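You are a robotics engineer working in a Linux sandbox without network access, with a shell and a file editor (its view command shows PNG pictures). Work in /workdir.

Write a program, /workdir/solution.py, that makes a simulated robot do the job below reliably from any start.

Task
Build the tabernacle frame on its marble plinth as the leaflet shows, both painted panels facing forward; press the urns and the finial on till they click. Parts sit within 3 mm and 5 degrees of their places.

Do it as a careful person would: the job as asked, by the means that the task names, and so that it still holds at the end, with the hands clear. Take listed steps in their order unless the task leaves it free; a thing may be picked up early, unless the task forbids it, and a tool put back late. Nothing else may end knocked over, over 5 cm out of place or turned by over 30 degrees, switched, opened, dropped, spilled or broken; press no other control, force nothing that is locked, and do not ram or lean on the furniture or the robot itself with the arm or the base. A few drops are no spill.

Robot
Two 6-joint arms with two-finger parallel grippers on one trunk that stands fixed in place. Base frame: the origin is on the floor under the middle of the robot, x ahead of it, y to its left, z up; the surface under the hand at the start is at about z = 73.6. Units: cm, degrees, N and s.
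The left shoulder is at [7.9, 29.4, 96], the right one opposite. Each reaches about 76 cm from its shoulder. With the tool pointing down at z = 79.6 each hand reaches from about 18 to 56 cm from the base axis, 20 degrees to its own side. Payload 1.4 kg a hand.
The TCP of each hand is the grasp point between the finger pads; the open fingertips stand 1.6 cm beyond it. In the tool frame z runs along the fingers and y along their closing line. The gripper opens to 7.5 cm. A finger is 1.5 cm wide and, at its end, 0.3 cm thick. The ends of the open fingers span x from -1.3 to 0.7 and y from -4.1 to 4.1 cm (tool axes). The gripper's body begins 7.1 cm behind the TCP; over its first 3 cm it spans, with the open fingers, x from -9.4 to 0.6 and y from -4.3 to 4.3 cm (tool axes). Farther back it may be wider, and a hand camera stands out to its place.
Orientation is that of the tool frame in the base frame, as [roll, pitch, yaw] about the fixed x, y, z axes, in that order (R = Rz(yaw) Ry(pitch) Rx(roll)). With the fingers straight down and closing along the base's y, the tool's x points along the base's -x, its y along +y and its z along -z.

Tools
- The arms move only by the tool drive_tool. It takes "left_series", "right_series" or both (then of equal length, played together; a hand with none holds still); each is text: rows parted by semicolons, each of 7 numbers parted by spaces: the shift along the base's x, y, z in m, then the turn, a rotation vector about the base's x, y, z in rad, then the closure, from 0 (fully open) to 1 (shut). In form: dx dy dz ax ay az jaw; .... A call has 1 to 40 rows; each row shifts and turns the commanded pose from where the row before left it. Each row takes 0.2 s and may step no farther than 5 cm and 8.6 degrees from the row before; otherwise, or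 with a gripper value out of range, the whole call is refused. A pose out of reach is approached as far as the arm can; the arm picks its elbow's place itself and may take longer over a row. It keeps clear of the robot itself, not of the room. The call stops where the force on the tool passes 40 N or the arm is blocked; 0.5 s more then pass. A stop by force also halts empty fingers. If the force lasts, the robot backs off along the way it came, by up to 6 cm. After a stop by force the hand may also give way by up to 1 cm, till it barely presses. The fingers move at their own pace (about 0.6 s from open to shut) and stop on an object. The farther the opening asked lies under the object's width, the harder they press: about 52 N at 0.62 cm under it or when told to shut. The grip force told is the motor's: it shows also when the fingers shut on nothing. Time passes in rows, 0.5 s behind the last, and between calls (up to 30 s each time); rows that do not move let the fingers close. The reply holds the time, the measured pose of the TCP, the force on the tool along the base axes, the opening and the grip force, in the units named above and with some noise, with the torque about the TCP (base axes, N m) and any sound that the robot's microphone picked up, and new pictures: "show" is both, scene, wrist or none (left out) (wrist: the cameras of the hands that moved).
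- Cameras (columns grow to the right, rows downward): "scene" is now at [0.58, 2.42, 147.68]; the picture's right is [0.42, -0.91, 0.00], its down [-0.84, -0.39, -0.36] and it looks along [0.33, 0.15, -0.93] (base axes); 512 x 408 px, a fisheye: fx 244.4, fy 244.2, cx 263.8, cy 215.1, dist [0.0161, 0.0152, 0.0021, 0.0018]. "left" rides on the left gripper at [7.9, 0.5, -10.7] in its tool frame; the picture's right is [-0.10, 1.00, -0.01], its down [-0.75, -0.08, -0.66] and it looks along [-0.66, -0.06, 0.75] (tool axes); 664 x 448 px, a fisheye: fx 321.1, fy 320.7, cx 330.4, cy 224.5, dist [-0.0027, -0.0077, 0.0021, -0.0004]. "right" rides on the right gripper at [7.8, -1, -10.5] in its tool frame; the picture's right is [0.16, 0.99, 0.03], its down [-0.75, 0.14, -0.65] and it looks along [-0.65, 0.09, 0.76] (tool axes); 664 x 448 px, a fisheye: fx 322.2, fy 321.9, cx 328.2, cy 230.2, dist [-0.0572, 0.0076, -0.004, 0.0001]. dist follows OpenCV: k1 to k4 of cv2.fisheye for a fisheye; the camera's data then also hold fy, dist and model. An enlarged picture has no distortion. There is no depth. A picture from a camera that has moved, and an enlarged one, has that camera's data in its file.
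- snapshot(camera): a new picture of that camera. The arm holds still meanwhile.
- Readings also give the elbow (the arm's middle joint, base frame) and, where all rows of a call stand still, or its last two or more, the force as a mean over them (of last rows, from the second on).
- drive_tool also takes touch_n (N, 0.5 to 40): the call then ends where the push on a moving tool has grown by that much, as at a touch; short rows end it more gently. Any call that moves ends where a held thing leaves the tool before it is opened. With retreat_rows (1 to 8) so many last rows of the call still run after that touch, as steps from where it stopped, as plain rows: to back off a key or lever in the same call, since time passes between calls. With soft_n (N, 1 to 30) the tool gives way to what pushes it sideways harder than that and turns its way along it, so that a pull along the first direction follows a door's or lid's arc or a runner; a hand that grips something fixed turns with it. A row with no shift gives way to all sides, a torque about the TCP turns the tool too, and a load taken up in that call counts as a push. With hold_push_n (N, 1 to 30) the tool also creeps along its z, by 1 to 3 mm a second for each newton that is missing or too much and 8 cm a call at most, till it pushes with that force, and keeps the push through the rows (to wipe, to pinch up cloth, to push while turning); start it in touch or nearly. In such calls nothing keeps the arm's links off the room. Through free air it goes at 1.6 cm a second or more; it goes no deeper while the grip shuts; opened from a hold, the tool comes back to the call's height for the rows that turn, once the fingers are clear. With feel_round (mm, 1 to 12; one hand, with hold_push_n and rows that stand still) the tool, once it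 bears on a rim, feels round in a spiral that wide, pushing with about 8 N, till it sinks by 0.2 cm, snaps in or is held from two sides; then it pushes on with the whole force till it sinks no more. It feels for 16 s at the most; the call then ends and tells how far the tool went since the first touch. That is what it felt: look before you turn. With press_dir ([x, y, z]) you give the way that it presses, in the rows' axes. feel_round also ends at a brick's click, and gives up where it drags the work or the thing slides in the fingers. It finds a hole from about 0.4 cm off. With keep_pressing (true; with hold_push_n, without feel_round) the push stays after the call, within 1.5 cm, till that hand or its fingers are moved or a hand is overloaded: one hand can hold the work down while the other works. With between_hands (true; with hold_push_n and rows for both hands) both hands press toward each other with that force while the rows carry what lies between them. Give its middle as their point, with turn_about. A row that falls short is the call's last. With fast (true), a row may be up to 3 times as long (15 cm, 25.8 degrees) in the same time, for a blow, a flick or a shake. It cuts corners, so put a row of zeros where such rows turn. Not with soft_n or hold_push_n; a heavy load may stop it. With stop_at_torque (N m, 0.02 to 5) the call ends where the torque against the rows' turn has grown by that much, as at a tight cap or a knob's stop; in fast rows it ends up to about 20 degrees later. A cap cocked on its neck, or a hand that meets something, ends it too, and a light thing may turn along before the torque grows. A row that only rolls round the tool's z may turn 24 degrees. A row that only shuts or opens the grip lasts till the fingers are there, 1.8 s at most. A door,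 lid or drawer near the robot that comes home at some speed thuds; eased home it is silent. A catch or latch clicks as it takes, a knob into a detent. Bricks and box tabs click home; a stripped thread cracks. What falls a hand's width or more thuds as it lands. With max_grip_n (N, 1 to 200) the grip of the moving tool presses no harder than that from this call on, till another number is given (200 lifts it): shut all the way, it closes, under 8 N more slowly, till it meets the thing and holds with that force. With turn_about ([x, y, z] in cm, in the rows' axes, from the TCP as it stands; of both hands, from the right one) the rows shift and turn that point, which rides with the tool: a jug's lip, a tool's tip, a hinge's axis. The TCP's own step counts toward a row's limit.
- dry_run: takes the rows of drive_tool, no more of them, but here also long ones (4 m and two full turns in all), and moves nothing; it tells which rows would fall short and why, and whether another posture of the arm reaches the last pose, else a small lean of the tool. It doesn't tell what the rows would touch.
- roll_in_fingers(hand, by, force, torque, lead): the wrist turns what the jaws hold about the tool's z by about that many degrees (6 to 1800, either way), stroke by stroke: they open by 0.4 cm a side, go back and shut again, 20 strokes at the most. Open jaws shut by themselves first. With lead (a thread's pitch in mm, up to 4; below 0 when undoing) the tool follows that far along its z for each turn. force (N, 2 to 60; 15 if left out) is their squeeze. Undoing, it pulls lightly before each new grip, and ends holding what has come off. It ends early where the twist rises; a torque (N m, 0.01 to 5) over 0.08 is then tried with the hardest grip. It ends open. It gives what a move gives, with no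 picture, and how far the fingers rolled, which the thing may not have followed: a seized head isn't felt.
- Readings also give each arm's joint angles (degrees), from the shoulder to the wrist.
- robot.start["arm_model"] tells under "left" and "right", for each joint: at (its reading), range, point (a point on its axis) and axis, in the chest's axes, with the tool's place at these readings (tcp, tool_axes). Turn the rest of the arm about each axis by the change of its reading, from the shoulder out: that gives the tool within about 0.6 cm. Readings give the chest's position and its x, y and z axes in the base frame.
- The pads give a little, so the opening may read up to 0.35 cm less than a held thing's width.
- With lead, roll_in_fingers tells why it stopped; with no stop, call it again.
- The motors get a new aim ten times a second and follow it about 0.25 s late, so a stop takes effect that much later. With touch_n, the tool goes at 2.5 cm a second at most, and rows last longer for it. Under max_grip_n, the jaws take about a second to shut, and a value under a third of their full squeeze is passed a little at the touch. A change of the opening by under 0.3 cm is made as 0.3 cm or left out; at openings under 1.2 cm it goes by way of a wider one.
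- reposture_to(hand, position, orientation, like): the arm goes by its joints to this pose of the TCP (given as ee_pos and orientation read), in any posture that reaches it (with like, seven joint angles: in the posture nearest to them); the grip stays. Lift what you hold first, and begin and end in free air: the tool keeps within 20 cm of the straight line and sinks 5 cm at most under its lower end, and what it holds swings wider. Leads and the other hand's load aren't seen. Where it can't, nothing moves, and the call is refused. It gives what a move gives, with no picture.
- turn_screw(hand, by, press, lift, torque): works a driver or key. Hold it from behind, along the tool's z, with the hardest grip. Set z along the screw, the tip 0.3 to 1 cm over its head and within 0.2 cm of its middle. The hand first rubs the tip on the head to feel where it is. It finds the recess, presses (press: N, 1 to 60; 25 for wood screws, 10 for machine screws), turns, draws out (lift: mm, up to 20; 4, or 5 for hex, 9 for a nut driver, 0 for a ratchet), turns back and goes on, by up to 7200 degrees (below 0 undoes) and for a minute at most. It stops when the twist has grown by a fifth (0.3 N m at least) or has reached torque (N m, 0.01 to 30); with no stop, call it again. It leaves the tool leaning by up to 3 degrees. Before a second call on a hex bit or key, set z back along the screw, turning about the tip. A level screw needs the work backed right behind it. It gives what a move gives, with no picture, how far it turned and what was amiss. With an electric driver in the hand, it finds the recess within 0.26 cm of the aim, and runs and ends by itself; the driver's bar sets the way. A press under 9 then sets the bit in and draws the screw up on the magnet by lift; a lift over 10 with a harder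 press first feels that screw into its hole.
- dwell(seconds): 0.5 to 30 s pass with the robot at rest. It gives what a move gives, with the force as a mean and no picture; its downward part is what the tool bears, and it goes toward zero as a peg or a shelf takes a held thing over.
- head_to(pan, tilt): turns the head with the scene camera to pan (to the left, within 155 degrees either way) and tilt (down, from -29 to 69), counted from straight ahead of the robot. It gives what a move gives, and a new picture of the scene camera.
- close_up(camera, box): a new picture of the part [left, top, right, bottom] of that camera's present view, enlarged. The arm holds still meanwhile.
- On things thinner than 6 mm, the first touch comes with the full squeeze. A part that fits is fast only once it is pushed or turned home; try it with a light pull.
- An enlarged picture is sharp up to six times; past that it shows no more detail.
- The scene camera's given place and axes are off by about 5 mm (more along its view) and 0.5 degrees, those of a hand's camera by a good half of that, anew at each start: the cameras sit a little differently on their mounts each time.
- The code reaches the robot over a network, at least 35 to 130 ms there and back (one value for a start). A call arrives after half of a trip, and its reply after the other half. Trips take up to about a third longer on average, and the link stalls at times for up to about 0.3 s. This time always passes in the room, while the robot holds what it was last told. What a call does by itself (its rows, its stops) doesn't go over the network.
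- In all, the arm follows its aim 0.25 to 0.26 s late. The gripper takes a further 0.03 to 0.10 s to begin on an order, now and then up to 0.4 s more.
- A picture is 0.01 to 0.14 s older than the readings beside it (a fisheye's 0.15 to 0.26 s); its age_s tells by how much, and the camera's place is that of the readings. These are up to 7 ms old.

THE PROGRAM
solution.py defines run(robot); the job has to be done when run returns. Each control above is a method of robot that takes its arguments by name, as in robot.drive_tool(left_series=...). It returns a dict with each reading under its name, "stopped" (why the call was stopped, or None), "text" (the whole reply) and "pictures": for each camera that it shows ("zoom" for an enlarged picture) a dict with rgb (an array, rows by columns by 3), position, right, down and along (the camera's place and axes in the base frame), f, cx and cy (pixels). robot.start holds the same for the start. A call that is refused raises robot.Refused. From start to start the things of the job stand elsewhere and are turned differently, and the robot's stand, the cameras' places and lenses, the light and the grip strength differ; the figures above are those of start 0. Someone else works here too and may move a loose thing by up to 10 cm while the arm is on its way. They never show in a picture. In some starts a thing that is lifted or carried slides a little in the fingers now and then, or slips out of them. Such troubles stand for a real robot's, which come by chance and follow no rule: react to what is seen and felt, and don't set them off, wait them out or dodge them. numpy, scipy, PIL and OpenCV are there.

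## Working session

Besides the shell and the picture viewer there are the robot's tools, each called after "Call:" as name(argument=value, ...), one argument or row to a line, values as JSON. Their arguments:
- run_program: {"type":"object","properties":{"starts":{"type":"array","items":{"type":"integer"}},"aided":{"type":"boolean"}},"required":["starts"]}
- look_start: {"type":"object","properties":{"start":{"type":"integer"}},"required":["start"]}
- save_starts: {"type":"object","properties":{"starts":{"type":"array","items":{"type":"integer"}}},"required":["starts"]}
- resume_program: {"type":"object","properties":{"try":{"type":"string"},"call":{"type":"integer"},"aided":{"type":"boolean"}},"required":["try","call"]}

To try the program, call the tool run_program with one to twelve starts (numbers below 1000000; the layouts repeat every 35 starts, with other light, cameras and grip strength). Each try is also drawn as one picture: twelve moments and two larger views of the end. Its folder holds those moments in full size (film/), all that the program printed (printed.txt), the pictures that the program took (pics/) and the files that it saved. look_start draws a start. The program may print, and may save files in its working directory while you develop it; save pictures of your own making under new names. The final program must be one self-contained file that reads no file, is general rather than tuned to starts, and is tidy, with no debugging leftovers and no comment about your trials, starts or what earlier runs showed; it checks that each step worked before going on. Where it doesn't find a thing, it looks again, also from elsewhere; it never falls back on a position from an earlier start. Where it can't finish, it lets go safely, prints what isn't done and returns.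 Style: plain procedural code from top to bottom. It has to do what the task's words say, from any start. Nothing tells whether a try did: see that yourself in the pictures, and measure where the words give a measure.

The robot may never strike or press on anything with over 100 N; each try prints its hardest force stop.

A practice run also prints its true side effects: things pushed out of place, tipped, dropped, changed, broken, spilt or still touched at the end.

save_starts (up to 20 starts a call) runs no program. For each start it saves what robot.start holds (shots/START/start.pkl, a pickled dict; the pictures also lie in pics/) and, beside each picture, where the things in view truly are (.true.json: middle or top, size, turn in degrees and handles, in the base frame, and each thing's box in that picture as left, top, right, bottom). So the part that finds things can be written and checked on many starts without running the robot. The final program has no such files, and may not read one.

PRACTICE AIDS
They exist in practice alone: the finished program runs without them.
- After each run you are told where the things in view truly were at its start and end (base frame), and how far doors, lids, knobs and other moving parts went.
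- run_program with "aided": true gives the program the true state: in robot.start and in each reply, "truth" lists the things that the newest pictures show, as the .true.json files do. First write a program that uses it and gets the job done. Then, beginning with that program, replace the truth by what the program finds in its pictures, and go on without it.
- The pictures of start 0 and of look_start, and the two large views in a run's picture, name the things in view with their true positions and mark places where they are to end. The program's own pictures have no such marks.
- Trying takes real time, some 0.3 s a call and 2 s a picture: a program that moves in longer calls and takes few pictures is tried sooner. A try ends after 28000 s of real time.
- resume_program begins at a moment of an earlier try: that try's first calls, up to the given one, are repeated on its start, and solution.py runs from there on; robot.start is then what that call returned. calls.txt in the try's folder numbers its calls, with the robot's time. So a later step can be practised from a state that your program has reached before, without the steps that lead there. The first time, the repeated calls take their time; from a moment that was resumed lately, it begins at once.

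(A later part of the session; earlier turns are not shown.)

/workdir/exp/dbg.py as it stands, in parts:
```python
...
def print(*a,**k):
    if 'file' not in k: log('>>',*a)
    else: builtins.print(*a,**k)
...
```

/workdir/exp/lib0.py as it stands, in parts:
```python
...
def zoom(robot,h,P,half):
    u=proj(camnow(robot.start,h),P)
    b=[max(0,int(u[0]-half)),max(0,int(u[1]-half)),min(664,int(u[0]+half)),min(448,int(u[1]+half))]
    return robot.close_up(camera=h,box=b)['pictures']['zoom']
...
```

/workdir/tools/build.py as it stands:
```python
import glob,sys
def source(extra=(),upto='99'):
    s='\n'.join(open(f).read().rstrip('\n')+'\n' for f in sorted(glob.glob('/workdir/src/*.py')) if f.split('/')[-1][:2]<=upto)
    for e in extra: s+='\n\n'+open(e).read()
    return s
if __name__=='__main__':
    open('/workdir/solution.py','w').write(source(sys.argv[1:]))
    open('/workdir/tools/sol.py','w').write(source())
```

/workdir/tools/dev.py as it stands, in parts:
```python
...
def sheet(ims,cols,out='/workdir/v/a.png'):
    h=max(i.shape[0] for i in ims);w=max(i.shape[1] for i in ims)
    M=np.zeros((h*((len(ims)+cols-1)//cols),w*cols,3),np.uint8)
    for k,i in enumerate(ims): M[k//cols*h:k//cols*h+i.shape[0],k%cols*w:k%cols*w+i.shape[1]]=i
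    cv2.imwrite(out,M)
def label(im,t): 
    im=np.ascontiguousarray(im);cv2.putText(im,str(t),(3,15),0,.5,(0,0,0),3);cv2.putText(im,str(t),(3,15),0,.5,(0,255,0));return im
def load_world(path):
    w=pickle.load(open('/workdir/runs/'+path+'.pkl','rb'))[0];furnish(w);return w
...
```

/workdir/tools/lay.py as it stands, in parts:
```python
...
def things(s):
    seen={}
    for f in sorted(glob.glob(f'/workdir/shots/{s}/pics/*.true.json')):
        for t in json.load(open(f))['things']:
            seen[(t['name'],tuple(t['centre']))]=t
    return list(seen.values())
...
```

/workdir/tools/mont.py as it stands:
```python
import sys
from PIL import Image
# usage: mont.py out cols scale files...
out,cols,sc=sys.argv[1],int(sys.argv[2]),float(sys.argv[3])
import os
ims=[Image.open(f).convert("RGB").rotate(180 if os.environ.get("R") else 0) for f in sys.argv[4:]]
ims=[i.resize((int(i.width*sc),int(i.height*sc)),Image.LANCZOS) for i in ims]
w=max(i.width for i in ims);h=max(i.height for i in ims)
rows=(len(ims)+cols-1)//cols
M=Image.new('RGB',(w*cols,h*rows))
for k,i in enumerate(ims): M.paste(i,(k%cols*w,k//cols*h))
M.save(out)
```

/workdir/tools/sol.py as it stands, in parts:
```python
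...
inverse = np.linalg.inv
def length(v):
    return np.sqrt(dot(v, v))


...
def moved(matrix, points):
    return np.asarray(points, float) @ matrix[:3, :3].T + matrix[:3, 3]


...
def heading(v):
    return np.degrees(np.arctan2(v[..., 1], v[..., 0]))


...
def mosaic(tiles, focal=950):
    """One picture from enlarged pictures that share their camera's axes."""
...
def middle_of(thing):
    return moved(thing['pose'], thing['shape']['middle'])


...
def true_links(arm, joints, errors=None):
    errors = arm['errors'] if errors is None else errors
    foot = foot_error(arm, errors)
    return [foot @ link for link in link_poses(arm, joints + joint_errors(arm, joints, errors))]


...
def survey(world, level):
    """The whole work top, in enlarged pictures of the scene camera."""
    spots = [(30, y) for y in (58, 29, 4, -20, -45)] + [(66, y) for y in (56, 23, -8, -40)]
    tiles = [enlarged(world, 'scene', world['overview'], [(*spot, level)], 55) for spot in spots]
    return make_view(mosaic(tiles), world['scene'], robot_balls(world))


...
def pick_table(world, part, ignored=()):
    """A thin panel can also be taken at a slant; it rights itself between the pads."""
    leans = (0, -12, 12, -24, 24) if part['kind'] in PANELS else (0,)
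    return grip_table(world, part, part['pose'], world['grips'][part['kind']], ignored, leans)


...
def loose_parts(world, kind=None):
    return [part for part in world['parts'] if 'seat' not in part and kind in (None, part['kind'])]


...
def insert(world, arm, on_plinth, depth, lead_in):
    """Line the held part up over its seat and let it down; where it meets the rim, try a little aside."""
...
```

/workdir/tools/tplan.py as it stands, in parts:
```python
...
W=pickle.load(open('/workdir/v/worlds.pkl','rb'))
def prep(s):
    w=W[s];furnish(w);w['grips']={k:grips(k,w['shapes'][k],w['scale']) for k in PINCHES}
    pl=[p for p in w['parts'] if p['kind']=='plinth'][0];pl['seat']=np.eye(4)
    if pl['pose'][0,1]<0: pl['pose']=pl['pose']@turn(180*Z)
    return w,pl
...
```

```bash
cd /workdir && sed -n 44,58p runs/025_start3/calls.txt | cut -c1-260; ls runs/025_start3 | head -30; grep -n "hov\|low\|wig\|==" runs/025_start5/log.txt | cut -c1-130 | head -120
```

```text
44 148.0 s drive_tool
45 148.1 s snapshot
46 150.8 s drive_tool
47 152.2 s drive_tool
48 153.7 s drive_tool
49 155.1 s drive_tool
50 156.5 s drive_tool
51 157.9 s drive_tool
52 160.0 s drive_tool
53 160.1 s snapshot
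54 162.0 s drive_tool
55 163.2 s drive_tool
56 165.1 s drive_tool
57 168.0 s drive_tool
58 169.3 s drive_tool
calls.txt
film
film.png
log.txt
o0012_find.jpg
o0053_apron.jpg
o0061_apron.jpg
o0077_find.jpg
o0087_apron.jpg
o0089_apron.jpg
o0092_apron.jpg
o0094_apron.jpg
o0096_apron.jpg
o0098_apron.jpg
o0102_apron.jpg
o0104_apron.jpg
o0106_apron.jpg
o0110_apron.jpg
o0112_apron.jpg
o0116_apron.jpg
o0118_apron.jpg
o0120_apron.jpg
o0122_apron.jpg
o0128_after.jpg
o0136_pedestal.jpg
o0139_pedestal.jpg
o0142_pedestal.jpg
o0144_pedestal.jpg
o0150_after.jpg
o0157_pedestal.jpg
18:  43  101s == apron 8 left True w0.8 tilt 0 0
26:  58  126s     hov [0. 0. 0.] [-0.08 -0.11 -0.09] [-0.1  0.1 -0.5]
29:  60  130s     hov [0. 0. 0.] [0.12 0.01 0.05] [ 0.  -0.   0.1]
32:  62  134s     hov [0. 0. 0.] [-0.02  0.03 -0.13] [-0.  -0.1 -0.4]
33:  63  136s     low -0.21 [0.07 0.04 0.  ] [-0.  -0.3 -0.3] [-2.  0.  2.]
34:  64  138s     low -0.40 [ 0.05  0.   -0.01] [-0.1 -0.2 -0.3] [-1.  0.  2.]
38:  68  142s == pedestal 8 left True w3.7 tilt 10 10
46:  81  163s     hov [0. 0. 0.] [ 0.1   0.12 -0.07] [-0.  -0.3 -0.1]
49:  83  168s     hov [0. 0. 0.] [-0.04  0.09 -0.05] [ 0.2  0.3 -0.1]
52:  85  172s     hov [0. 0. 0.] [ 0.01  0.02 -0.03] [ 0.1 -0.1  0.2]
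53:  86  175s     low 0.38 [0.03 0.05 0.45] [ 0.1 -0.2  0.3] [-1.  1.  1.]
54:  87  177s     low -0.35 [0.05 0.03 0.02] [ 0.1 -0.2  0.3] [1. 0. 3.]
55:  88  178s     low -0.40 [0.05 0.01 0.02] [ 0.1 -0.2  0.2] [-2.  1.  4.]
59:  92  183s == pedestal 9 left True w3.7 tilt 20 20
67: 107  204s     hov [0. 0. 0.] [ 0.01  0.12 -0.11] [-0.1  0.2 -0.2]
70: 109  209s     hov [0. 0. 0.] [ 0.01 -0.1  -0.04] [-0.2  0.2 -0.4]
73: 111  214s     hov [0. 0. 0.] [ 0.07  0.03 -0.08] [-0.  -0.1  0.2]
74: 112  216s     low 0.38 [ 0.08 -0.03  0.66] [-0.2 -0.   0.2] [0. 0. 2.]
75: 113  218s     low -0.14 [ 0.12 -0.02  0.04] [-0.2 -0.   0.2] [ 1. -0.  3.]
76: 114  220s     low -0.40 [ 0.12 -0.01  0.02] [-0.2 -0.   0.2] [0. 0. 5.]
80: 118  224s == sill 7 left True w5.1 tilt 10 10
88: 130  246s     hov [0. 0. 0.] [ 0.05 -0.04 -0.07] [-0.1  0.1  0. ]
89: 131  248s     low 1.16 [ 0.05 -0.01  1.88] [-0.1  0.   0.1] [ 1. -1.  4.]
92: 134  254s     hov [ 0.18 -0.13  0.  ] [-0.13  0.09 -0.1 ] [-0.   0.2  0.1]
95: 136  258s     hov [ 0.18 -0.13  0.  ] [-0.04 -0.    0.01] [ 0.   0.2 -0. ]
96: 137  261s     low 1.16 [ 0.23 -0.2   1.85] [-0.  0. -0.] [ 3. -1.  5.]
99: 140  267s     hov [-0.18  0.13  0.  ] [-0.02 -0.02 -0.17] [ 0.  -0.  -0.1]
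100: 141  269s     low 1.16 [-0.15  0.09  1.88] [-0.  -0.2 -0. ] [ 0. -0.  4.]
103: 144  275s     hov [0.2  0.09 0.  ] [-0.03  0.01  0.03] [ 0.  -0.  -0.1]
104: 145  278s     low 1.16 [0.22 0.09 1.18] [-0.  -0.2 -0. ] [0. 0. 1.]
105: 146  280s     low 0.38 [0.21 0.11 0.37] [ 0.  -0.1 -0. ] [ 1. -1.  1.]
106: 147  282s     low -0.40 [ 0.22  0.11 -0.05] [ 0.  -0.1 -0. ] [ 2. -0.  2.]
110: 151  287s == base 10 left True w3.0 tilt 10 10
118: 163  305s     hov [0. 0. 0.] [-0.1   0.3  -0.11] [0.  0.3 0. ]
121: 165  309s     hov [0. 0. 0.] [ 0.02  0.06 -0.08] [ 0.4 -0.1  0. ]
122: 166  312s     low -0.01 [0.01 0.07 0.19] [ 0.4 -0.1  0. ] [-1.  0.  2.]
123: 167  315s     low -0.40 [0.05 0.04 0.15] [ 0.4 -0.2  0. ] [ 1. -0.  4.]
127: 171  320s == base 11 left True w3.0 tilt 10 10
135: 186  343s     hov [0. 0. 0.] [0.16 0.28 0.42] [-0.1 -0.4 -0.1]
138: 188  347s     hov [0. 0. 0.] [-0.01 -0.06 -0.01] [-0.  -0.3  0.2]
139: 189  349s     low -0.01 [ 0.   -0.08  0.03] [-0.1 -0.4  0.1] [0. 0. 1.]
140: 190  352s     low -0.40 [ 0.03 -0.07 -0.  ] [-0.1 -0.4  0.2] [ 1. -1.  3.]
144: 194  358s == column 8 left True w1.9 tilt 30 30
152: 206  383s     hov [0. 0. 0.] [ 0.2   0.3  -0.01] [ 1.4 -1.  -0.3]
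155: 208  387s     hov [0. 0. 0.] [0.05 0.14 0.01] [ 0.5 -0.   0.2]
158: 210  391s     hov [0. 0. 0.] [-0.06  0.01 -0.07] [-0.   0.2 -0.3]
159: 211  394s     low 0.08 [0.14 0.07 0.81] [ 0.2 -0.3 -0.4] [ 1. -1.  6.]
162: 214  401s     hov [-0.1 -0.2  0. ] [ 0.05 -0.19 -0.07] [-1.  -0.2  0.3]
165: 216  405s     hov [-0.1 -0.2  0. ] [-0.14 -0.01 -0.15] [-0.1  0.6  0. ]
168: 218  409s     hov [-0.1 -0.2  0. ] [ 0.02  0.01 -0.02] [0.1 0.1 0.1]
169: 219  413s     low 0.08 [ 0.07 -0.05  0.77] [ 0.5 -0.4  0. ] [-1. -1.  5.]
172: 222  420s     hov [0.1 0.2 0. ] [0.08 0.01 0.03] [ 0.1 -0.4 -0.2]
173: 223  423s     low 0.08 [0.19 0.19 0.14] [ 0.1 -0.4 -0.2] [ 0. -0.  1.]
174: 224  426s     low -0.40 [ 0.25  0.2  -0.1 ] [ 0.3 -0.5 -0.3] [ 0. -1.  4.]
178: 229  437s == column 9 right True w1.9 tilt 40 40
186: 241  454s     hov [0. 0. 0.] [-0.26  0.17  0.13] [-0.5  0.3  0.4]
189: 243  457s     hov [0. 0. 0.] [-0.12  0.05  0.1 ] [-0.  -0.   0.2]
192: 245  461s     hov [0. 0. 0.] [0.05 0.01 0.21] [ 0.1 -0.2  0.1]
193: 246  465s     low 0.08 [0.36 0.35 0.92] [ 0.9 -0.9  0.1] [2. 3. 3.]
196: 249  471s     hov [0.11 0.19 0.  ] [-0.06 -0.01 -0.11] [ 0.   0.7 -0. ]
197: 250  475s     low 0.08 [0.25 0.44 0.91] [ 0.8  0.1 -0. ] [5. 6. 3.]
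200: 253  480s     hov [-0.11 -0.19  0.  ] [-0.04  0.09  0.16] [ 0.3  0.1 -0.1]
201: 254  483s     low 0.08 [-0.05 -0.08  0.25] [ 0.3 -0.  -0.2] [4. 5. 1.]
202: 255  486s     low -0.40 [ 0.01 -0.06  0.04] [ 0.4 -0.1 -0.2] [4. 4. 2.]
207: 262  499s == landscape 12 left True w1.0 tilt 50 50
215: 277  520s     hov [0. 0. 0.] [ 0.27  0.24 -0.07] [ 0.3 -0.3 -0.2]
218: 279  524s     hov [0. 0. 0.] [ 0.01 -0.07 -0.13] [-0.   0.3  0.2]
219: 280  527s     low -0.01 [ 0.17 -0.14  0.14] [-0.1  0.1  0.1] [-0.  0.  1.]
220: 281  531s     low -0.40 [ 0.18 -0.17  0.01] [-0.2 -0.1  0.1] [-1.  0.  4.]
224: 285  540s == capital 8 left True w2.9 tilt 10 10
232: 297  559s     hov [0. 0. 0.] [ 0.02  0.19 -0.17] [0.2 0.6 0.7]
235: 299  563s     hov [0. 0. 0.] [ 0.01 -0.07  0.05] [ 0.2  0.1 -0.3]
236: 300  567s     low 0.55 [ 0.03 -0.05  0.61] [ 0.2 -0.2 -0.2] [1. 0. 1.]
237: 301  569s     low 0.00 [-0.01 -0.06  0.06] [ 0.2 -0.2 -0.2] [ 1. -0.  1.]
241: 305  576s == capital 9 left True w2.9 tilt 30 30
249: 317  594s     hov [0. 0. 0.] [ 0.12  0.18 -0.01] [-0.5 -1.   0.1]
252: 319  598s     hov [0. 0. 0.] [-0.02  0.02  0.05] [ 0.1 -0.2 -0. ]
253: 320  601s     low 0.55 [ 0.03 -0.    0.73] [-0.1 -0.5  0.1] [ 0. -0.  1.]
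254: 321  603s     low 0.00 [0.02 0.01 0.22] [-0.1 -0.5  0.1] [ 0. -0.  1.]
258: 325  607s == frieze 8 left True w3.7 tilt 10 10
266: 336  630s     hov [0. 0. 0.] [ 0.07 -0.2   0.24] [ 0.2 -0.3 -0.4]
269: 338  635s     hov [0. 0. 0.] [ 0.06  0.04 -0.19] [0.3 0.1 0.1]
270: 339  639s     low 0.08 [0.04 0.02 0.14] [ 0.3 -0.   0.1] [ 2. -0.  0.]
271: 340  644s     low -0.40 [ 0.01  0.03 -0.01] [ 0.2 -0.1  0.1] [ 4. -1.  4.]
275: 344  652s == cornice 8 left True w5.5 tilt 20 20
283: 359  677s     hov [0. 0. 0.] [-0.01 -0.02  0.06] [ 0.3 -0.4 -0.5]
284: 360  685s     low 1.07 [ 0.06 -0.01  1.03] [ 0.3 -0.5 -0.4] [ 2. -1.  1.]
285: 361  695s     low 0.23 [ 0.09 -0.04  0.26] [ 0.2 -0.6 -0.4] [1. 0. 1.]
286: 362  703s     low -0.40 [ 0.    0.01 -0.06] [ 0.2 -0.7 -0.4] [ 4. -1.  3.]
290: 366  714s == pediment 21 left True w0.8 tilt 30 30
298: 377  731s     hov [0. 0. 0.] [-0.05 -0.12  0.11] [-0.4 -0.3 -0. ]
301: 379  734s     hov [0. 0. 0.] [-0.05  0.04 -0.17] [ 0.3  0.3 -0. ]
302: 380  740s     low -0.01 [0.07 0.01 0.17] [ 0.3  0.1 -0. ] [ 2. -1.  3.]
303: 381  746s     low -0.40 [0.18 0.05 0.14] [ 0.3 -0.7  0.1] [ 2. -1.  4.]
307: 386  758s == finial 12 right True w2.0 tilt 6 80
315: 397  776s     hov [0. 0. 0.] [-0.39  0.14  0.55] [ 0.4 -0.1  0.5]
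318: 399  779s     hov [0. 0. 0.] [-0.07  0.02 -0.13] [0.  0.2 0.1]
319: 400  785s     low 0.08 [-0.01  0.12  0.58] [ 0.6 -0.2  0.1] [-1. -2.  1.]
320: 401  800s     wig      [0.03 0.04 0.06] [ 0.4 -0.1  0. ] [0. 0. 0.]
321: 402  807s     low -0.40 [0.02 0.06 0.05] [ 0.6 -0.2  0. ] [1. 1. 2.]
332: 423  873s == urn 11 left True w2.3 tilt 46 40
342: 452  911s == urn 8 left True w2.3 tilt 20 20
350: 466  931s     hov [0. 0. 0.] [-0.05  0.12  0.01] [ 0.1 -0.6 -0. ]
353: 468  935s     hov [0. 0. 0.] [-0.04  0.08 -0.05] [0.2 0.1 0. ]
354: 469  942s     low 0.08 [0.04 0.05 0.2 ] [ 0.1 -0.1  0.1] [ 2. -0.  3.]
355: 470  949s     low -0.40 [0.24 0.02 0.17] [ 0.  -0.9  0. ] [1. 0. 6.]
364: 489 1003s == urn 18 right False w2.3 tilt 46 40
372: 506 1027s == urn 8 left True w2.3 tilt 20 20
380: 521 1045s     hov [0. 0. 0.] [ 0.08  0.34 -0.11] [-0.  -0.   0.4]
383: 523 1049s     hov [0. 0. 0.] [-0.01 -0.07  0.02] [-0.1 -0.  -0.2]
384: 524 1055s     low 0.08 [ 0.05 -0.13  0.14] [-0.2 -0.2 -0.2] [ 1. -0.  2.]
385: 525 1061s     low -0.40 [ 0.12 -0.12  0.11] [-0.3 -0.7 -0.1] [ 3. -1.  4.]
```

```bash
cd /workdir && cat tools/tplan.py tools/allplan.sh tools/mkworlds.py tools/dev.py; ls v | head -50
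```

```text
from dev import *
W=pickle.load(open('/workdir/v/worlds.pkl','rb'))
def prep(s):
    w=W[s];furnish(w);w['grips']={k:grips(k,w['shapes'][k],w['scale']) for k in PINCHES}
    pl=[p for p in w['parts'] if p['kind']=='plinth'][0];pl['seat']=np.eye(4)
    if pl['pose'][0,1]<0: pl['pose']=pl['pose']@turn(180*Z)
    return w,pl
if __name__=='__main__':
  for s in map(int,sys.argv[1:]):
    w,pl=prep(s);t0=time.time()
    line=f"{s:2d} {pl['pose'][:2,3].round()} {heading(pl['pose'][:3,0]):4.0f}:"
    for kind,x,z,d in sum(STEPS,[]):
        seat=pl['pose']@shift(w['scale']*np.array([x,0,z]));goal=shift(SLIDE.get(kind,0)*Z)@seat
        c=loose_parts(w,kind);line+=' '
        p=c[0] if c else dict(kind=kind,shape=w['shapes'][kind],pose=seat)
        if not np.isfinite(grip_table(w,p,goal,w['grips'][kind])[0]).any(): line+=f'{kind}-SEAT'
        elif not c: line+='-'
        else:
          for _ in range(6):
            mv=min(filter(None,[plan_move(w,p,[goal]) for p in c]),key=lambda m:m['cost'],default=None) or plan_clearing(w,c[0]) if not np.isfinite(pick_table(w,c[0])[0]).any() else min(filter(None,[plan_move(w,p,[goal]) for p in c]),key=lambda m:m['cost'],default=None)
            if not mv: line+=f"{kind}-{'PICK' if not np.isfinite(pick_table(w,p)[0]).any() else 'LINK'}";break
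            line+=f"{'' if mv['part']['kind']==kind else '('+mv['part']['kind'][:4]+')'}{mv['arm']['name'][0]}{'p' if mv['width']<.81 and mv['part']['kind']!='apron' else ''}"+(f"{mv['cost']-6:.0f}" if mv['final'] else '+')
            mv['part']['pose']=mv['place']
            if mv['final']: p=mv['part'];break
        if not c: w['parts'].append(p)
        p['pose']=seat;p['seat']=1
    print(line,'%.0fs'%(time.time()-t0),flush=True)
cd /workdir; export OMP_NUM_THREADS=1 OPENBLAS_NUM_THREADS=1; (python tools/tplan.py $(seq 0 17) > /tmp/a.txt &  sleep 3; python tools/tplan.py $(seq 18 34) > /tmp/b.txt; wait); cat /tmp/a.txt /tmp/b.txt
from dev import *
W={}
for s in range(35):
    st=pickle.load(open(f'/workdir/shots/{s}/start.pkl','rb'));T=lay.things(s)
    th=true_things(T,s);cam=dict(pose=camera_pose(st['pictures']['scene']));v=make_view(st['pictures']['scene'],cam)
    arms=[make_arm(st,n) for n in('left','right')];v['balls']=np.vstack([present_balls(a) for a in arms])
    fit([v],th,th,[freedom([cam],eye_of(v),2,1)],(1,.7,.5,.3,.2,.1))
    w=dict(scene=cam,parts=[],arms=arms);z=[t for t in th if t['kind']=='plinth'][0]['pose'][2,3]
    ap=[t for t in th if t['kind']=='apron'][0];w['scale']=SC[s];w['wall']=58;vs=[v]
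    for a in arms:
        c=dict(pose=camera_pose(st['pictures'][a['name']]));P0=c['pose'];u=make_view(st['pictures'][a['name']],c,present_balls(a))
        swing_into_line(u,th,th,9);swing_into_line(u,th,th,3);fit([u],th,th,[freedom([c],eye_of(u),2,4)],(1,.7,.5,.5,.3,.2,.1));u['balls']=placed_balls(c['pose']@inverse(P0),u['balls']);vs.append(u)
    m=w['mat']=dict(pose=np.eye(4));furnish(w);tr=[]
    for P in [ap['pose']@turn(180*Z)]+[shift(ap['pose'][:3,3]+[dx,dy,0])@turn(y*Z) for y in(-97,-90,-83) for dx in(0,3) for dy in(-2,2)]:
        m['pose']=P@shift(-3*Y);m['pose'][2,3]=z
        fit(vs,[m],th,[freedom([m],m['pose'][:3,3],[3,3,.001],[.001,.001,5])],(.3,.2,.1) if not tr else (1.5,1.5,1,1,.7,.5,.3,.2,.1));tr.append((agreement(vs,[m],th)[0],m['pose']))
        if tr[0][0]>.55: break
    m['pose']=best(tr)[1];furnish(w)
    print(s,'%.2f'%best(tr)[0],moved(inverse(m['pose']),ap['pose'][:3,3]).round()[:2],end='|')
    for t in T:
        if t['tilt']: k=KIND[t['name']];th.append(dict(kind=k,shape=w['shapes'][k],pose=settled(w,w['shapes'][k],(turn(t['yaw']*Z)@turn(RESTS[k][0]))[:3,:3],np.array(t['centre']))))
    w['parts']=th;furnish(w)
    for a in arms: a['joints']=PARKED
    W[s]=w
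pickle.dump(W,open('/workdir/v/worlds.pkl','wb'))
import sys,pickle,os,time,json,glob; sys.path.insert(0,'/workdir/tools')
import build; open('/workdir/tools/sol.py','w').write(build.source())
from sol import *
import sol,lay
np.set_printoptions(precision=2,suppress=True,linewidth=200)
KIND={'marble plinth':'plinth','blue pedestal':'pedestal','column base':'base','red column':'column','column capital':'capital','blue apron panel':'apron','gilt sill':'sill','landscape panel':'landscape','blue frieze':'frieze','gilt cornice':'cornice','gilt pediment':'pediment','gilt urn':'urn','red finial':'finial'}
SC=np.load('/workdir/v/scales.npy')*.9955
PIECES=kit_pieces()
def true_things(truth,s):
    out=[]
    for t in truth:
        if t['tilt'] or t['name'] not in KIND: continue
        k=KIND[t['name']];sh=shape(PIECES[k],SC[s%35])
        out.append(dict(kind=k,shape=sh,pose=shift(t['centre'][:2]+[t['foot_top_z'][0]])@turn(t['yaw']*Z)))
    return out
def rgb_of(view):
    return np.clip(view['rgb']-30,0,255).astype(np.uint8)
def draw(view,things,occ,sc=1):
    im=cv2.resize(rgb_of(view)[...,::-1],None,fx=sc,fy=sc,interpolation=cv2.INTER_CUBIC)
    for t in things:
        p,_,w,_=seen_contour(view,t,occ)
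        for u,k in zip(project(view,p),w): cv2.circle(im,tuple(np.round(((u+.5)*sc-.5)*8).astype(int)),4,(0,255,0) if k>.5 else (255,0,255),-1,cv2.LINE_AA,3)
    return im
def sheet(ims,cols,out='/workdir/v/a.png'):
    h=max(i.shape[0] for i in ims);w=max(i.shape[1] for i in ims)
    M=np.zeros((h*((len(ims)+cols-1)//cols),w*cols,3),np.uint8)
    for k,i in enumerate(ims): M[k//cols*h:k//cols*h+i.shape[0],k%cols*w:k%cols*w+i.shape[1]]=i
    cv2.imwrite(out,M)
def label(im,t): 
    im=np.ascontiguousarray(im);cv2.putText(im,str(t),(3,15),0,.5,(0,0,0),3);cv2.putText(im,str(t),(3,15),0,.5,(0,255,0));return im
def load_world(path):
    w=pickle.load(open('/workdir/runs/'+path+'.pkl','rb'))[0];furnish(w);return w
def load_pic(path):
    p=json.load(open('/workdir/runs/'+path+'.json'));p['rgb']=cv2.imread('/workdir/runs/'+path+'.png')[...,::-1];return p
a.png
b.png
ba.pkl
col.pkl
err0.pkl
handfits.pkl
lay.png
mats.pkl
scales.npy
steps.png
worlds.pkl
```

```bash
cd /workdir && cat > tools/gap.py <<'E'
from tplan import *
for s,k in ((1,'base'),(13,'base'),(16,'capital'),(22,'capital'),(23,'capital'),(23,'pedestal'),(26,'urn'),(33,'urn')):
    w,pl=prep(s)
    for p in loose_parts(w,k):
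        if not np.isfinite(pick_table(w,p,[q for q in loose_parts(w) if q is not p])[0]).any():
            m=middle_of(p)
            print(s,k,m,'mat',moved(inverse(w['mat']['pose']),m),'plinth',moved(inverse(pl['pose']),m),'reach',[round(length((m-a['foot'])[:2])) for a in w['arms']],'free of plinth',np.isfinite(pick_table(w,p,w['parts'])[0]).any(),'free of fixtures',np.isfinite(pick_table(w,p,w['parts']+w['fixtures']+w['room'])[0]).any())
        else: print(s,k,'ok',moved(inverse(pl['pose']),middle_of(p)),[round(length((middle_of(p)-a['foot'])[:2])) for a in w['arms']])
E
cd tools && python gap.py
```

```text
1 base [62.6  -2.7  76.42] mat [24.4  12.09  1.22] plinth [28.02 17.65  1.22] reach [65, 63] free of plinth False free of fixtures True
1 base ok [ 19.18 -10.73   1.22] [41, 39]
13 base [ 71.3 -15.6  76.7] mat [23.9  11.68  1.2 ] plinth [-27.33  25.47   1.2 ] reach [80, 67] free of plinth False free of fixtures True
13 base ok [ 6.05 12.8   1.2 ] [46, 41]
16 capital ok [12.81 11.35  0.78] [58, 47]
16 capital ok [ 9.62 -6.98  0.78] [43, 35]
22 capital [ 65.3  -12.1   76.37] mat [27.01 13.49  0.77] plinth [26.02 23.71  0.77] reach [73, 62] free of plinth False free of fixtures True
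22 capital ok [42.07  2.31  0.77] [72, 40]
23 capital [ 70.2  -34.9   75.45] mat [43.72  3.04  0.75] plinth [43.17 15.05  0.75] reach [91, 64] free of plinth False free of fixtures False
23 capital ok [  6.14 -14.91   0.75] [44, 46]
23 pedestal ok [47.23 -4.42  2.39] [83, 46]
23 pedestal [ 79.   -25.8   77.09] mat [35.48 12.65  2.39] plinth [34.22 24.01  2.39] reach [92, 73] free of plinth False free of fixtures False
26 urn ok [29.34  1.84  1.11] [60, 50]
26 urn ok [13.53  2.67  1.11] [50, 57]
33 urn ok [13.09  6.19  1.15] [63, 58]
```

```bash
cd /workdir && ls shots/1/pics; ls runs/010_start23 | head -20; python - <<'E'
import sys; sys.path.insert(0,'tools')
from dev import *
ims=[]
for s in (1,23):
    head,tiles=pickle.load(open(f'runs/010_start{s}/survey.pkl','rb'))
    m=mosaic(tiles)['rgb'].astype(np.uint8)[...,::-1]
    print(m.shape)
    ims.append(label(cv2.resize(m,None,fx=.55,fy=.55,interpolation=cv2.INTER_AREA),s))
sheet(ims,1)
E
```

```text
000_left.json
000_left.png
000_left.true.json
000_right.json
000_right.png
000_right.true.json
000_scene.json
000_scene.png
000_scene.true.json
calls.txt
film
film.png
pics
printed.txt
solution.py
survey.pkl
(1114, 2008, 3)
(1075, 1959, 3)
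```

View /workdir/v/a.png

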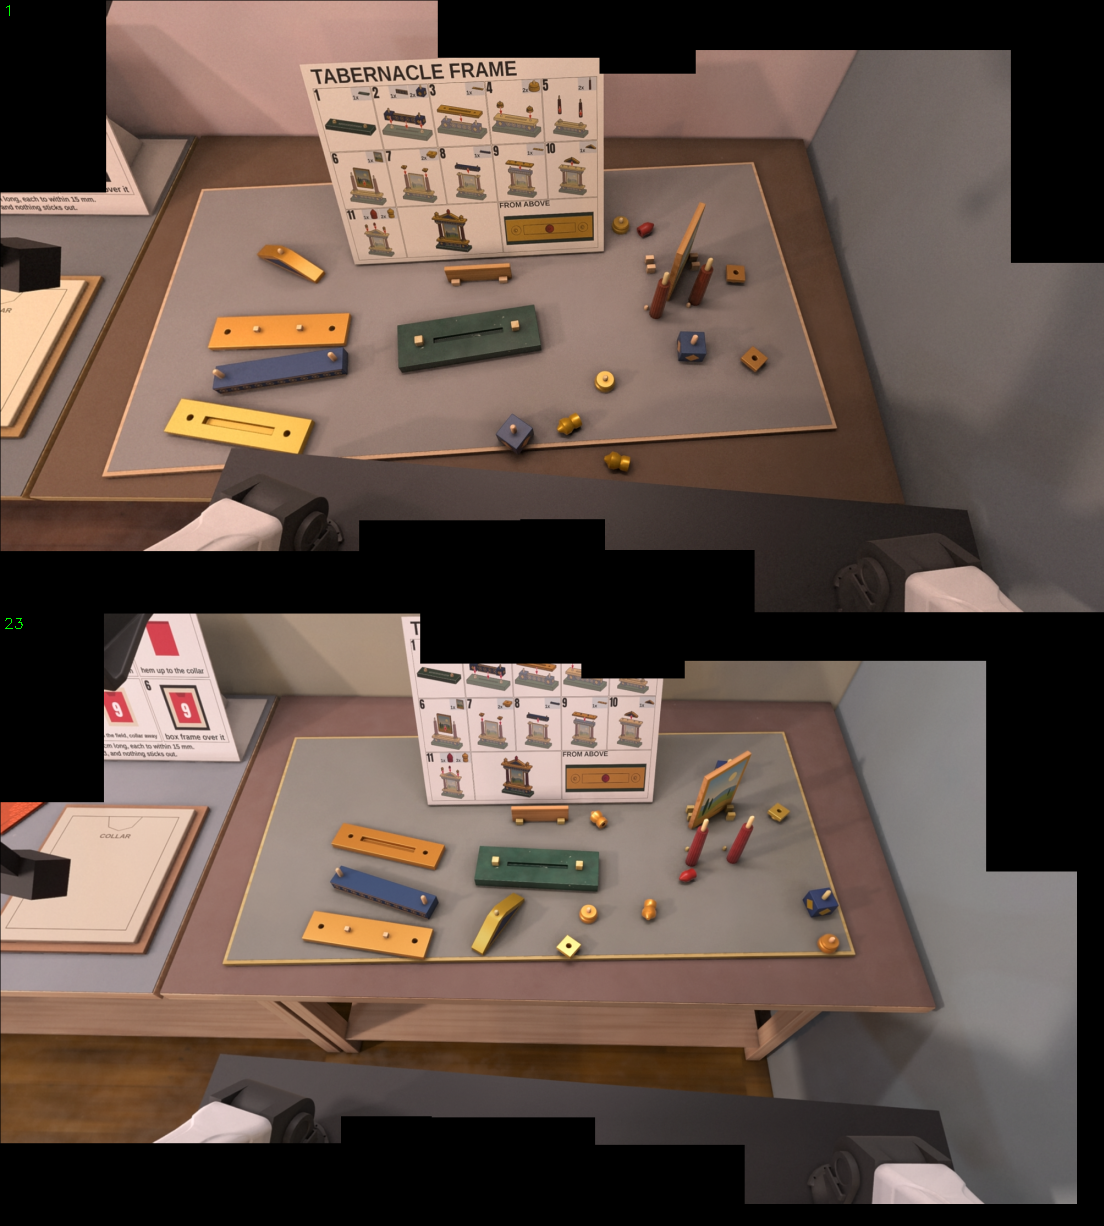

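```bash
cd /workdir && python - <<'E'
import sys; sys.path.insert(0,'tools')
from dev import *
w=load_world('025_start5/w0040')
st=pickle.load(open('shots/5/start.pkl','rb'))
for a in w['arms']: print(a['links'],a['tip'],a['crook'],a['limits'].T,a['foot'])
import glob
print(sorted(glob.glob('runs/025_start5/film/*'))[:14])
print(sorted(glob.glob('runs/00[4-9]_start0/pics/*scene.png')+glob.glob('runs/00[4-9]_start0/pics/*zoom.png'))[:60])
E
```

```text
[np.float64(2.0002249873451734), np.float64(26.402782050382495), np.float64(25.230818456800012), np.float64(7.396845618854376)] [ 4.41  0.   16.64] 13.75202430903272 [[-148.  -88.    2.  -88.    2. -118.]
 [ 173.  118.  175.   88.  178.  118.]] [ 6.01 30.01 96.01]
[np.float64(2.003921156133643), np.float64(26.398660950889155), np.float64(25.21899284269695), np.float64(7.40513945881377)] [ 4.4   0.01 16.63] 13.780386802450934 [[-148.  -88.    2.  -88.    2. -118.]
 [ 173.  118.  175.   88.  178.  118.]] [  6.01 -29.99  96.01]
['runs/025_start5/film/00_0s.png', 'runs/025_start5/film/01_52s.png', 'runs/025_start5/film/02_96s.png', 'runs/025_start5/film/03_131s.png', 'runs/025_start5/film/04_191s.png', 'runs/025_start5/film/05_273s.png', 'runs/025_start5/film/06_384s.png', 'runs/025_start5/film/07_535s.png', 'runs/025_start5/film/08_738s.png', 'runs/025_start5/film/09_872s.png', 'runs/025_start5/film/10_1025s.png', 'runs/025_start5/film/11_1160s.png']
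['runs/004_start0/pics/000_scene.png', 'runs/004_start0/pics/002_scene.png', 'runs/004_start0/pics/003_zoom.png', 'runs/004_start0/pics/004_zoom.png', 'runs/004_start0/pics/005_zoom.png', 'runs/004_start0/pics/006_zoom.png', 'runs/004_start0/pics/007_zoom.png', 'runs/005_start0/pics/000_scene.png', 'runs/005_start0/pics/002_scene.png', 'runs/005_start0/pics/003_zoom.png', 'runs/005_start0/pics/004_zoom.png', 'runs/005_start0/pics/005_zoom.png', 'runs/005_start0/pics/006_zoom.png', 'runs/005_start0/pics/007_zoom.png', 'runs/005_start0/pics/008_zoom.png', 'runs/005_start0/pics/009_zoom.png', 'runs/005_start0/pics/010_zoom.png', 'runs/005_start0/pics/011_zoom.png', 'runs/005_start0/pics/012_zoom.png', 'runs/005_start0/pics/013_zoom.png', 'runs/005_start0/pics/014_zoom.png', 'runs/005_start0/pics/015_zoom.png', 'runs/005_start0/pics/016_zoom.png', 'runs/005_start0/pics/017_zoom.png', 'runs/005_start0/pics/018_zoom.png', 'runs/006_start0/pics/000_scene.png', 'runs/006_start0/pics/053_zoom.png', 'runs/007_start0/pics/000_scene.png', 'runs/007_start0/pics/004_zoom.png', 'runs/007_start0/pics/005_zoom.png', 'runs/007_start0/pics/006_zoom.png', 'runs/007_start0/pics/010_zoom.png', 'runs/007_start0/pics/011_zoom.png', 'runs/007_start0/pics/012_zoom.png', 'runs/007_start0/pics/016_zoom.png', 'runs/007_start0/pics/023_zoom.png', 'runs/008_start0/pics/000_scene.png', 'runs/008_start0/pics/002_scene.png', 'runs/008_start0/pics/006_zoom.png', 'runs/008_start0/pics/009_zoom.png', 'runs/008_start0/pics/012_zoom.png', 'runs/008_start0/pics/016_zoom.png', 'runs/008_start0/pics/019_zoom.png', 'runs/008_start0/pics/022_zoom.png', 'runs/009_start0/pics/000_scene.png', 'runs/009_start0/pics/003_scene.png', 'runs/009_start0/pics/004_zoom.png', 'runs/009_start0/pics/005_zoom.png', 'runs/009_start0/pics/006_zoom.png',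 'runs/009_start0/pics/007_zoom.png', 'runs/009_start0/pics/008_zoom.png', 'runs/009_start0/pics/009_zoom.png', 'runs/009_start0/pics/010_zoom.png', 'runs/009_start0/pics/013_zoom.png', 'runs/009_start0/pics/014_zoom.png', 'runs/009_start0/pics/015_zoom.png', 'runs/009_start0/pics/018_zoom.png', 'runs/009_start0/pics/019_zoom.png', 'runs/009_start0/pics/021_zoom.png', 'runs/009_start0/pics/024_zoom.png']
```

View /workdir/runs/025_start5/film.png

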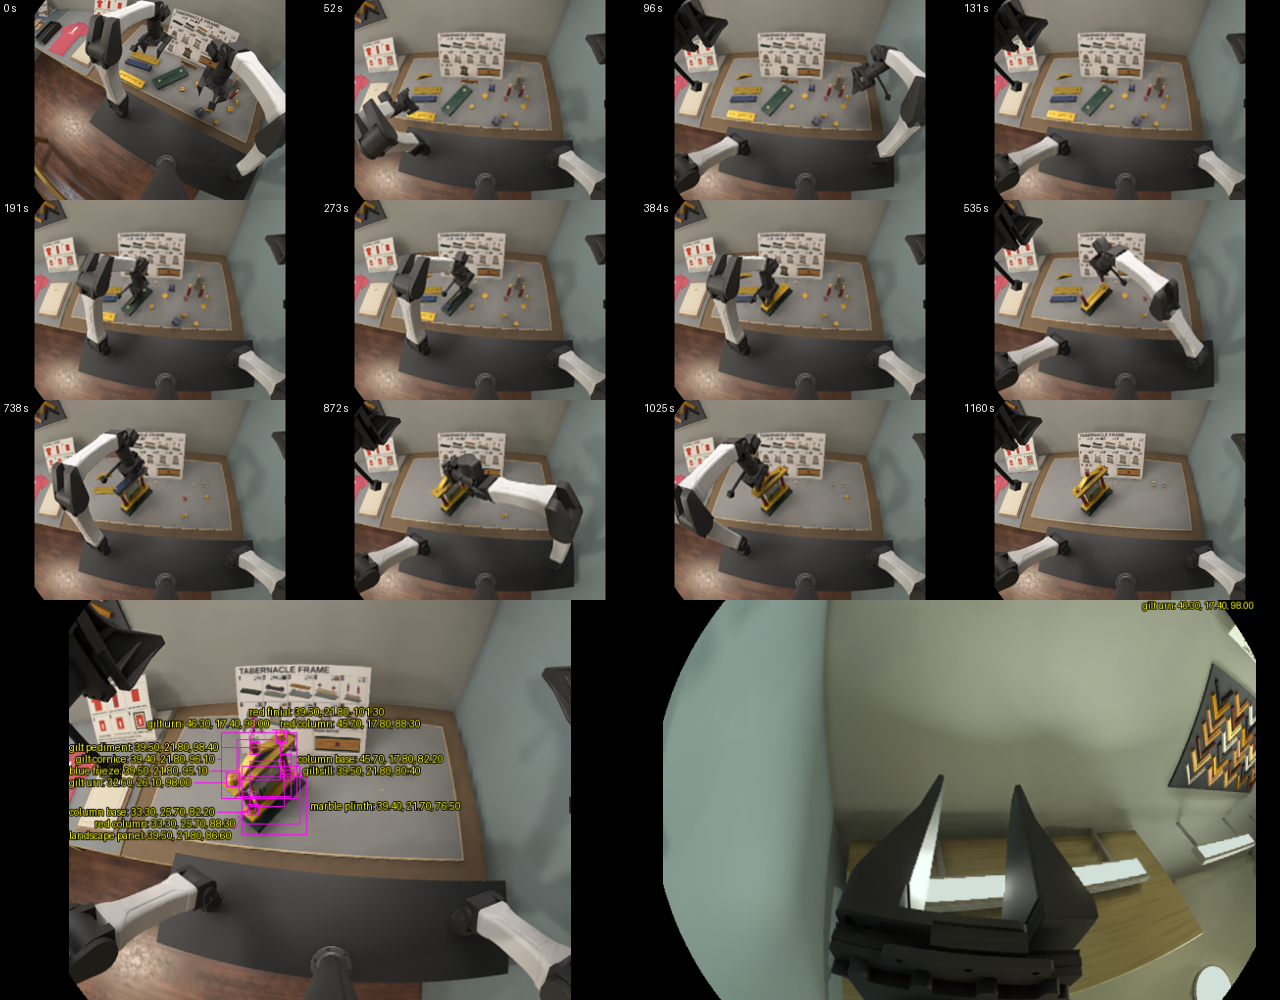

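```bash
cd /workdir && python - <<'E'
import sys; sys.path.insert(0,'tools')
from tplan import *
for s in range(35):
    w=W[s];T=lay.things(s)
    pl=[t for t in T if 'plinth' in t['name']][0]
    my=heading(w['mat']['pose'][:3,0])
    print(s,'mat%.0f rel%.0f abs%.0f'%(my,(pl['yaw']-my+180)%360-180,(pl['yaw']+90+180)%360-180),np.round(pl['centre'][:2]),end=' | ')
E
```

```text
0 mat-95 rel112 abs107 [37. 19.] | 1 mat-81 rel6 abs15 [38. 20.] | 2 mat-93 rel-55 abs-58 [37.  8.] | 3 mat-87 rel154 abs157 [49. -3.] | 4 mat-90 rel166 abs166 [40. 11.] | 5 mat-89 rel-123 abs-122 [39. 22.] | 6 mat-89 rel-139 abs-138 [45. 10.] | 7 mat-92 rel-14 abs-16 [50. -0.] | 8 mat-85 rel6 abs11 [48.  6.] | 9 mat-87 rel-81 abs-78 [44.  8.] | 10 mat-93 rel-10 abs-13 [47. 20.] | 11 mat-84 rel-83 abs-77 [38. 30.] | 12 mat-97 rel-6 abs-13 [43. -8.] | 13 mat-86 rel88 abs92 [43.  9.] | 14 mat-88 rel38 abs40 [42. 20.] | 15 mat-90 rel59 abs59 [43. 15.] | 16 mat-84 rel167 abs173 [39.  4.] | 17 mat-91 rel27 abs26 [46. -1.] | 18 mat-95 rel11 abs6 [40.  6.] | 19 mat-93 rel6 abs3 [29.  4.] | 20 mat-93 rel91 abs88 [45. 15.] | 21 mat-87 rel-20 abs-17 [39.  4.] | 22 mat-82 rel-2 abs6 [39. 11.] | 23 mat-85 rel-4 abs1 [54.  8.] | 24 mat-84 rel175 abs-179 [46. 15.] | 25 mat-97 rel-16 abs-23 [49.  8.] | 26 mat-95 rel12 abs7 [46. 19.] | 27 mat-87 rel16 abs19 [47. 14.] | 28 mat-90 rel-18 abs-18 [44. 17.] | 29 mat-91 rel-71 abs-72 [38. 16.] | 30 mat-94 rel-170 abs-174 [44.  1.] | 31 mat-93 rel-10 abs-13 [47.  4.] | 32 mat-97 rel10 abs3 [47. -5.] | 33 mat-91 rel-2 abs-3 [53.  8.] | 34 mat-84 rel-166 abs-160 [37. 16.] | 
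```

```bash
cd /workdir && grep -n "" runs/025_start3/log.txt | sed -n '/ 27[0-9] /,$p' | grep -v "held.*\[ *-\?0\. \+-\?0\. \+-\?0\.\]" | cut -d: -f2- | cut -c1-170 | tail -75; tail -22 runs/025_start0/log.txt | cut -c1-160 | head -14
```

```text
 270  529s     low -0.03 [0.26 0.22 0.79] [ 0.3 -0.5 -0.1] [2. 1. 4.]
 273  535s   look right [22. 49. 69. 63. 82. 51.] m0.83 d0.04 a0.16
 273  536s     hov [ 0.19 -0.12  0.  ] [ 0.01  0.05 -0.06] [ 0.2 -0.1 -0. ]
 274  539s     low -0.03 [0.38 0.03 0.78] [ 0.3 -0.6 -0. ] [2. 1. 4.]
 277  545s   look right [22. 49. 70. 63. 82. 52.] m0.83 d0.11 a0.35
 277  545s   held base m0.75 [ 0.01 -0.   -0.1 ] [-0.06  0.67 -0.01] w 2.94
 277  545s     hov [-0.19  0.12  0.  ] [0.05 0.04 0.16] [ 0.7  0.7 -0. ]
 278  548s     low -0.03 [-0.07  0.15  0.2 ] [ 0.6  0.4 -0.1] [-0. -0.  1.]
 279  550s     low -0.40 [-0.02  0.09  0.11] [ 0.7  0.3 -0.1] [1. 0. 3.]
 283  559s   look right [22. 48. 65. 69. 82. 51.] m0.84 d0.17 a0.19
 283  559s    seen [0.77 0.66 0.54 0.58] [0.   0.   0.02] [-0.02  0.07  0.  ]
 283  559s dump column
 283  560s == column 8 right True w1.9 tilt 20 20
 285  564s   look right [-12.  46.  70.  52.  70. 100.] m0.49 d0.00 a0.00
 285  564s   find ['column'] [] missing ['column']
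 285  564s >> Setback: a part is not where it was
 295  573s   find ['column'] [('column', 0.59, 0)] missing []
 295  573s dump column
 295  574s == column 8 right True w1.9 tilt 30 30
 297  577s   look right [  8.  16. 119.  10.  92.  -4.] m0.66 d0.21 a0.44
 304  583s   look right [  7.  27. 107.  13.  91.  -4.] m0.80 d0.14 a0.22
 304  583s   held column m0.74 [-0.82  0.02  0.17] [ 1.17 -0.88 -0.67] w 1.64
 306  588s   look right [40. 43. 61. 42. 89. -4.] m0.75 d0.06 a0.22
 306  589s   held column m0.76 [-0.16  0.01  0.21] [-0.04 -0.65  0.  ] w 1.64
 309  595s   look right [40. 44. 65. 39. 90. -4.] m0.78 d0.09 a0.19
 309  595s     hov [0. 0. 0.] [-0.32  0.15 -0.39] [-0.5  0.2  0.4]
 311  600s   look right [40. 44. 64. 40. 89. -4.] m0.77 d0.09 a0.13
 311  600s   held column m0.81 [-0.19  0.01  0.15] [-0.05 -0.89  0.01] w 1.64
 311  600s     hov [0. 0. 0.] [ 0.22  0.21 -0.11] [ 0.5 -0.5 -0.1]
 313  604s   look right [40. 44. 64. 41. 89. -4.] m0.76 d0.08 a0.14
 313  604s     hov [0. 0. 0.] [-0.01 -0.02 -0.1 ] [ 0.1  0.1 -0.1]
 314  607s     low 0.07 [0.26 0.24 0.86] [ 0.7 -0.7 -0.1] [3. 3. 3.]
 317  613s   look right [40. 45. 62. 41. 89. -5.] m0.76 d0.06 a0.13
 317  613s     hov [0.17 0.15 0.  ] [ 0.03 -0.01  0.15] [ 0.1 -0.1  0.4]
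 318  616s     low 0.07 [0.35 0.34 0.84] [ 0.6 -0.7  0.5] [4. 3. 4.]
 321  622s   look right [40. 44. 65. 40. 90. -4.] m0.77 d0.09 a0.18
 321  622s     hov [-0.17 -0.15  0.  ] [-0.03 -0.05 -0.13] [-0.1 -0.2 -0.2]
 322  624s     low 0.07 [-0.24 -0.17  0.2 ] [ 0.1 -0.3 -0.1] [0. 0. 1.]
 323  627s     low -0.40 [-0.17 -0.1   0.03] [ 0.1 -0.5 -0.2] [-1. -1.  2.]
 327  633s   look right [40. 38. 70. 41. 90. -4.] m0.75 d0.07 a0.16
 327  633s    seen [0.86 0.5  0.7  0.71] [ 0.    0.01 -0.  ] [ 0.01 -0.06 -0.  ]
 327  633s dump column
 327  633s == column 7 right True w1.9 tilt 10 10
 329  636s   look right [  18.   41.   78.   55.  100. -101.] m0.62 d0.15 a0.52
 329  636s   find ['column'] [('column', 0.95, 91)] missing []
 329  636s dump column
 329  637s == column 11 right True w1.9 tilt 41 50
 331  640s   look right [ 17.  26. 123.  -2. 119.  34.] m0.95 d0.18 a0.17
 337  646s   look right [ 13.  29. 117.  -0. 118.  31.] m0.90 d0.21 a0.28
 337  646s   held column m1.00 [0.04 0.07 0.04] [ 0.52 -0.58  0.82] w 1.71
 339  651s   look right [ 8. 33. 95. 50. 41. 81.] m0.78 d0.29 a0.36
 342  656s   look right [ 7. 36. 97. 46. 40. 80.] m0.78 d0.19 a0.36
 342  656s     hov [0. 0. 0.] [ 0.1  -0.13  0.17] [ 0.  -0.3 -0.1]
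 344  660s   look right [ 7. 36. 96. 47. 40. 80.] m0.79 d0.14 a0.33
 344  660s   held column m0.80 [ 0.01 -0.04  0.01] [ 0.08 -0.16 -0.03] w 1.71
 344  660s     hov [0. 0. 0.] [ 0.02 -0.03  0.06] [-0.2  0.   0. ]
 345  664s     low 0.07 [ 0.08 -0.02  0.06] [-0.2  0.  -0. ] [ 1. -0.  1.]
 346  668s     low -0.40 [ 0.07  0.06 -0.05] [0.1 0.1 0.3] [-2. -0.  2.]
 350  675s   look right [ 3. 39. 91. 57. 39. 72.] m0.76 d0.16 a0.26
 350  675s    seen [0.88 0.75 0.35 0.31] [0.   0.02 0.02] [-0.1  -0.03 -0.  ]
 350  675s dump landscape
 353  680s   look right [-28.  12. 145. -46.  37. -44.] m0.78 d0.22 a0.17
 353  680s == landscape 8 right True w1.0 tilt 30 30
 355  684s   look right [  8.  49.  53.  54. 113.  39.] m0.60 d0.18 a0.52
 363  691s   look right [  6.  55.  43.  56. 111.  37.] m0.71 d0.00 a0.00
 363  691s   held landscape m1.03 [-0.07  0.02 -0.2 ] [ 0.42 -0.71 -0.05] w 0.9
 365  697s   look right [ 32.  33.  70.  49.  73. -38.] m0.77 d0.15 a0.31
 368  702s   look right [ 33.  33.  75.  44.  73. -39.] m0.80 d0.10 a0.16
 368  702s     hov [0. 0. 0.] [-0.05  0.46  0.24] [ 0.5 -0.5  0.4]
 370  706s   look right [ 33.  34.  75.  45.  73. -39.] m0.78 d0.05 a0.17
 370  707s   held landscape m0.79 [-0.03 -0.01 -0.58] [-0.19 12.   -0.01] w 0.87
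 370  707s     hov [0. 0. 0.] [-0.96 -2.53  0.73] [-11.4   4.6   0.2]
 346  648s     hov [0. 0. 0.] [ 0.1  -0.03 -0.04] [ 0.1 -0.3 -0.4]
 348  651s   look left [ 20.   1. 111.  32. 112.  29.] m0.90 d0.10 a0.13
 348  651s   held capital m0.93 [ 0. -0.  0.] [ 0. -0.  0.] w 2.86
 348  651s     hov [0. 0. 0.] [0.04 0.01 0.01] [-0.3  0.1  0. ]
 349  654s     low 0.61 [ 0.12 -0.07  0.75] [-0.3  0.1 -0. ] [-0. -0.  1.]
 350  657s     low 0.00 [ 0.04 -0.02  0.06] [-0.3  0.1  0.1] [ 2. -1.  2.]
 354  661s   look left [ 23.  -3. 112.  36. 113.  32.] m0.88 d0.07 a0.24
 354  661s    seen [ 0.88 -0.1   0.19  0.16] [ 0.01 -0.    0.  ] [ 0.03  0.03 -0.02]
 354  661s dump capital
 355  663s == capital 10 right True w3.0 tilt 30 30
 357  666s   look right [  8.  61.  52.  48.  64. -57.] m0.68 d0.96 a0.53
 365  676s   look right [ 11.  73.  33.  57.  63. -58.] m0.34 d0.00 a0.00
 365  676s   held capital m0.96 [-0.7  -0.01  0.15] [-0.2  -1.95 -0.35] w 2.94
 367  688s   look right [ 68.  58.  16.  83. 111.  50.] m0.86 d0.59 a0.45
```

```bash
cd /workdir && ls runs/025_start3/pics | sed -n 1,200p | grep png | sed -n 25,34p; python - <<'E'
import sys; sys.path.insert(0,'tools')
from dev import *
w=load_world('025_start3/w0040');a=w['arms'][0];a['trim']=np.eye(4)
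print(w['mat']['pose'][2,3],[middle_of(p) for p in w['parts'] if p['kind']=='apron'])
for q in ([20,62,53,33,60,-52],[23,75,36,39,60,-54]):
    print(true_links(a,np.array(q,float))[-1][:3,3])
E
python tools/mont.py v/a.png 3 0.7 runs/025_start3/o0053_apron.jpg runs/025_start3/o0285_find.jpg runs/025_start3/o0304_column.jpg runs/025_start3/o0329_find.jpg runs/025_start3/o0370_landscape.jpg runs/025_start0/o0365_capital.jpg
```

```text
053_right.png
057_right.png
061_left.png
070_left.png
080_left.png
087_left.png
089_zoom.png
090_zoom.png
091_zoom.png
092_zoom.png
74.67059971331477 [array([61.54,  0.82, 76.38])]
[60.93  4.28 81.66]
[61.28  0.83 77.47]
```

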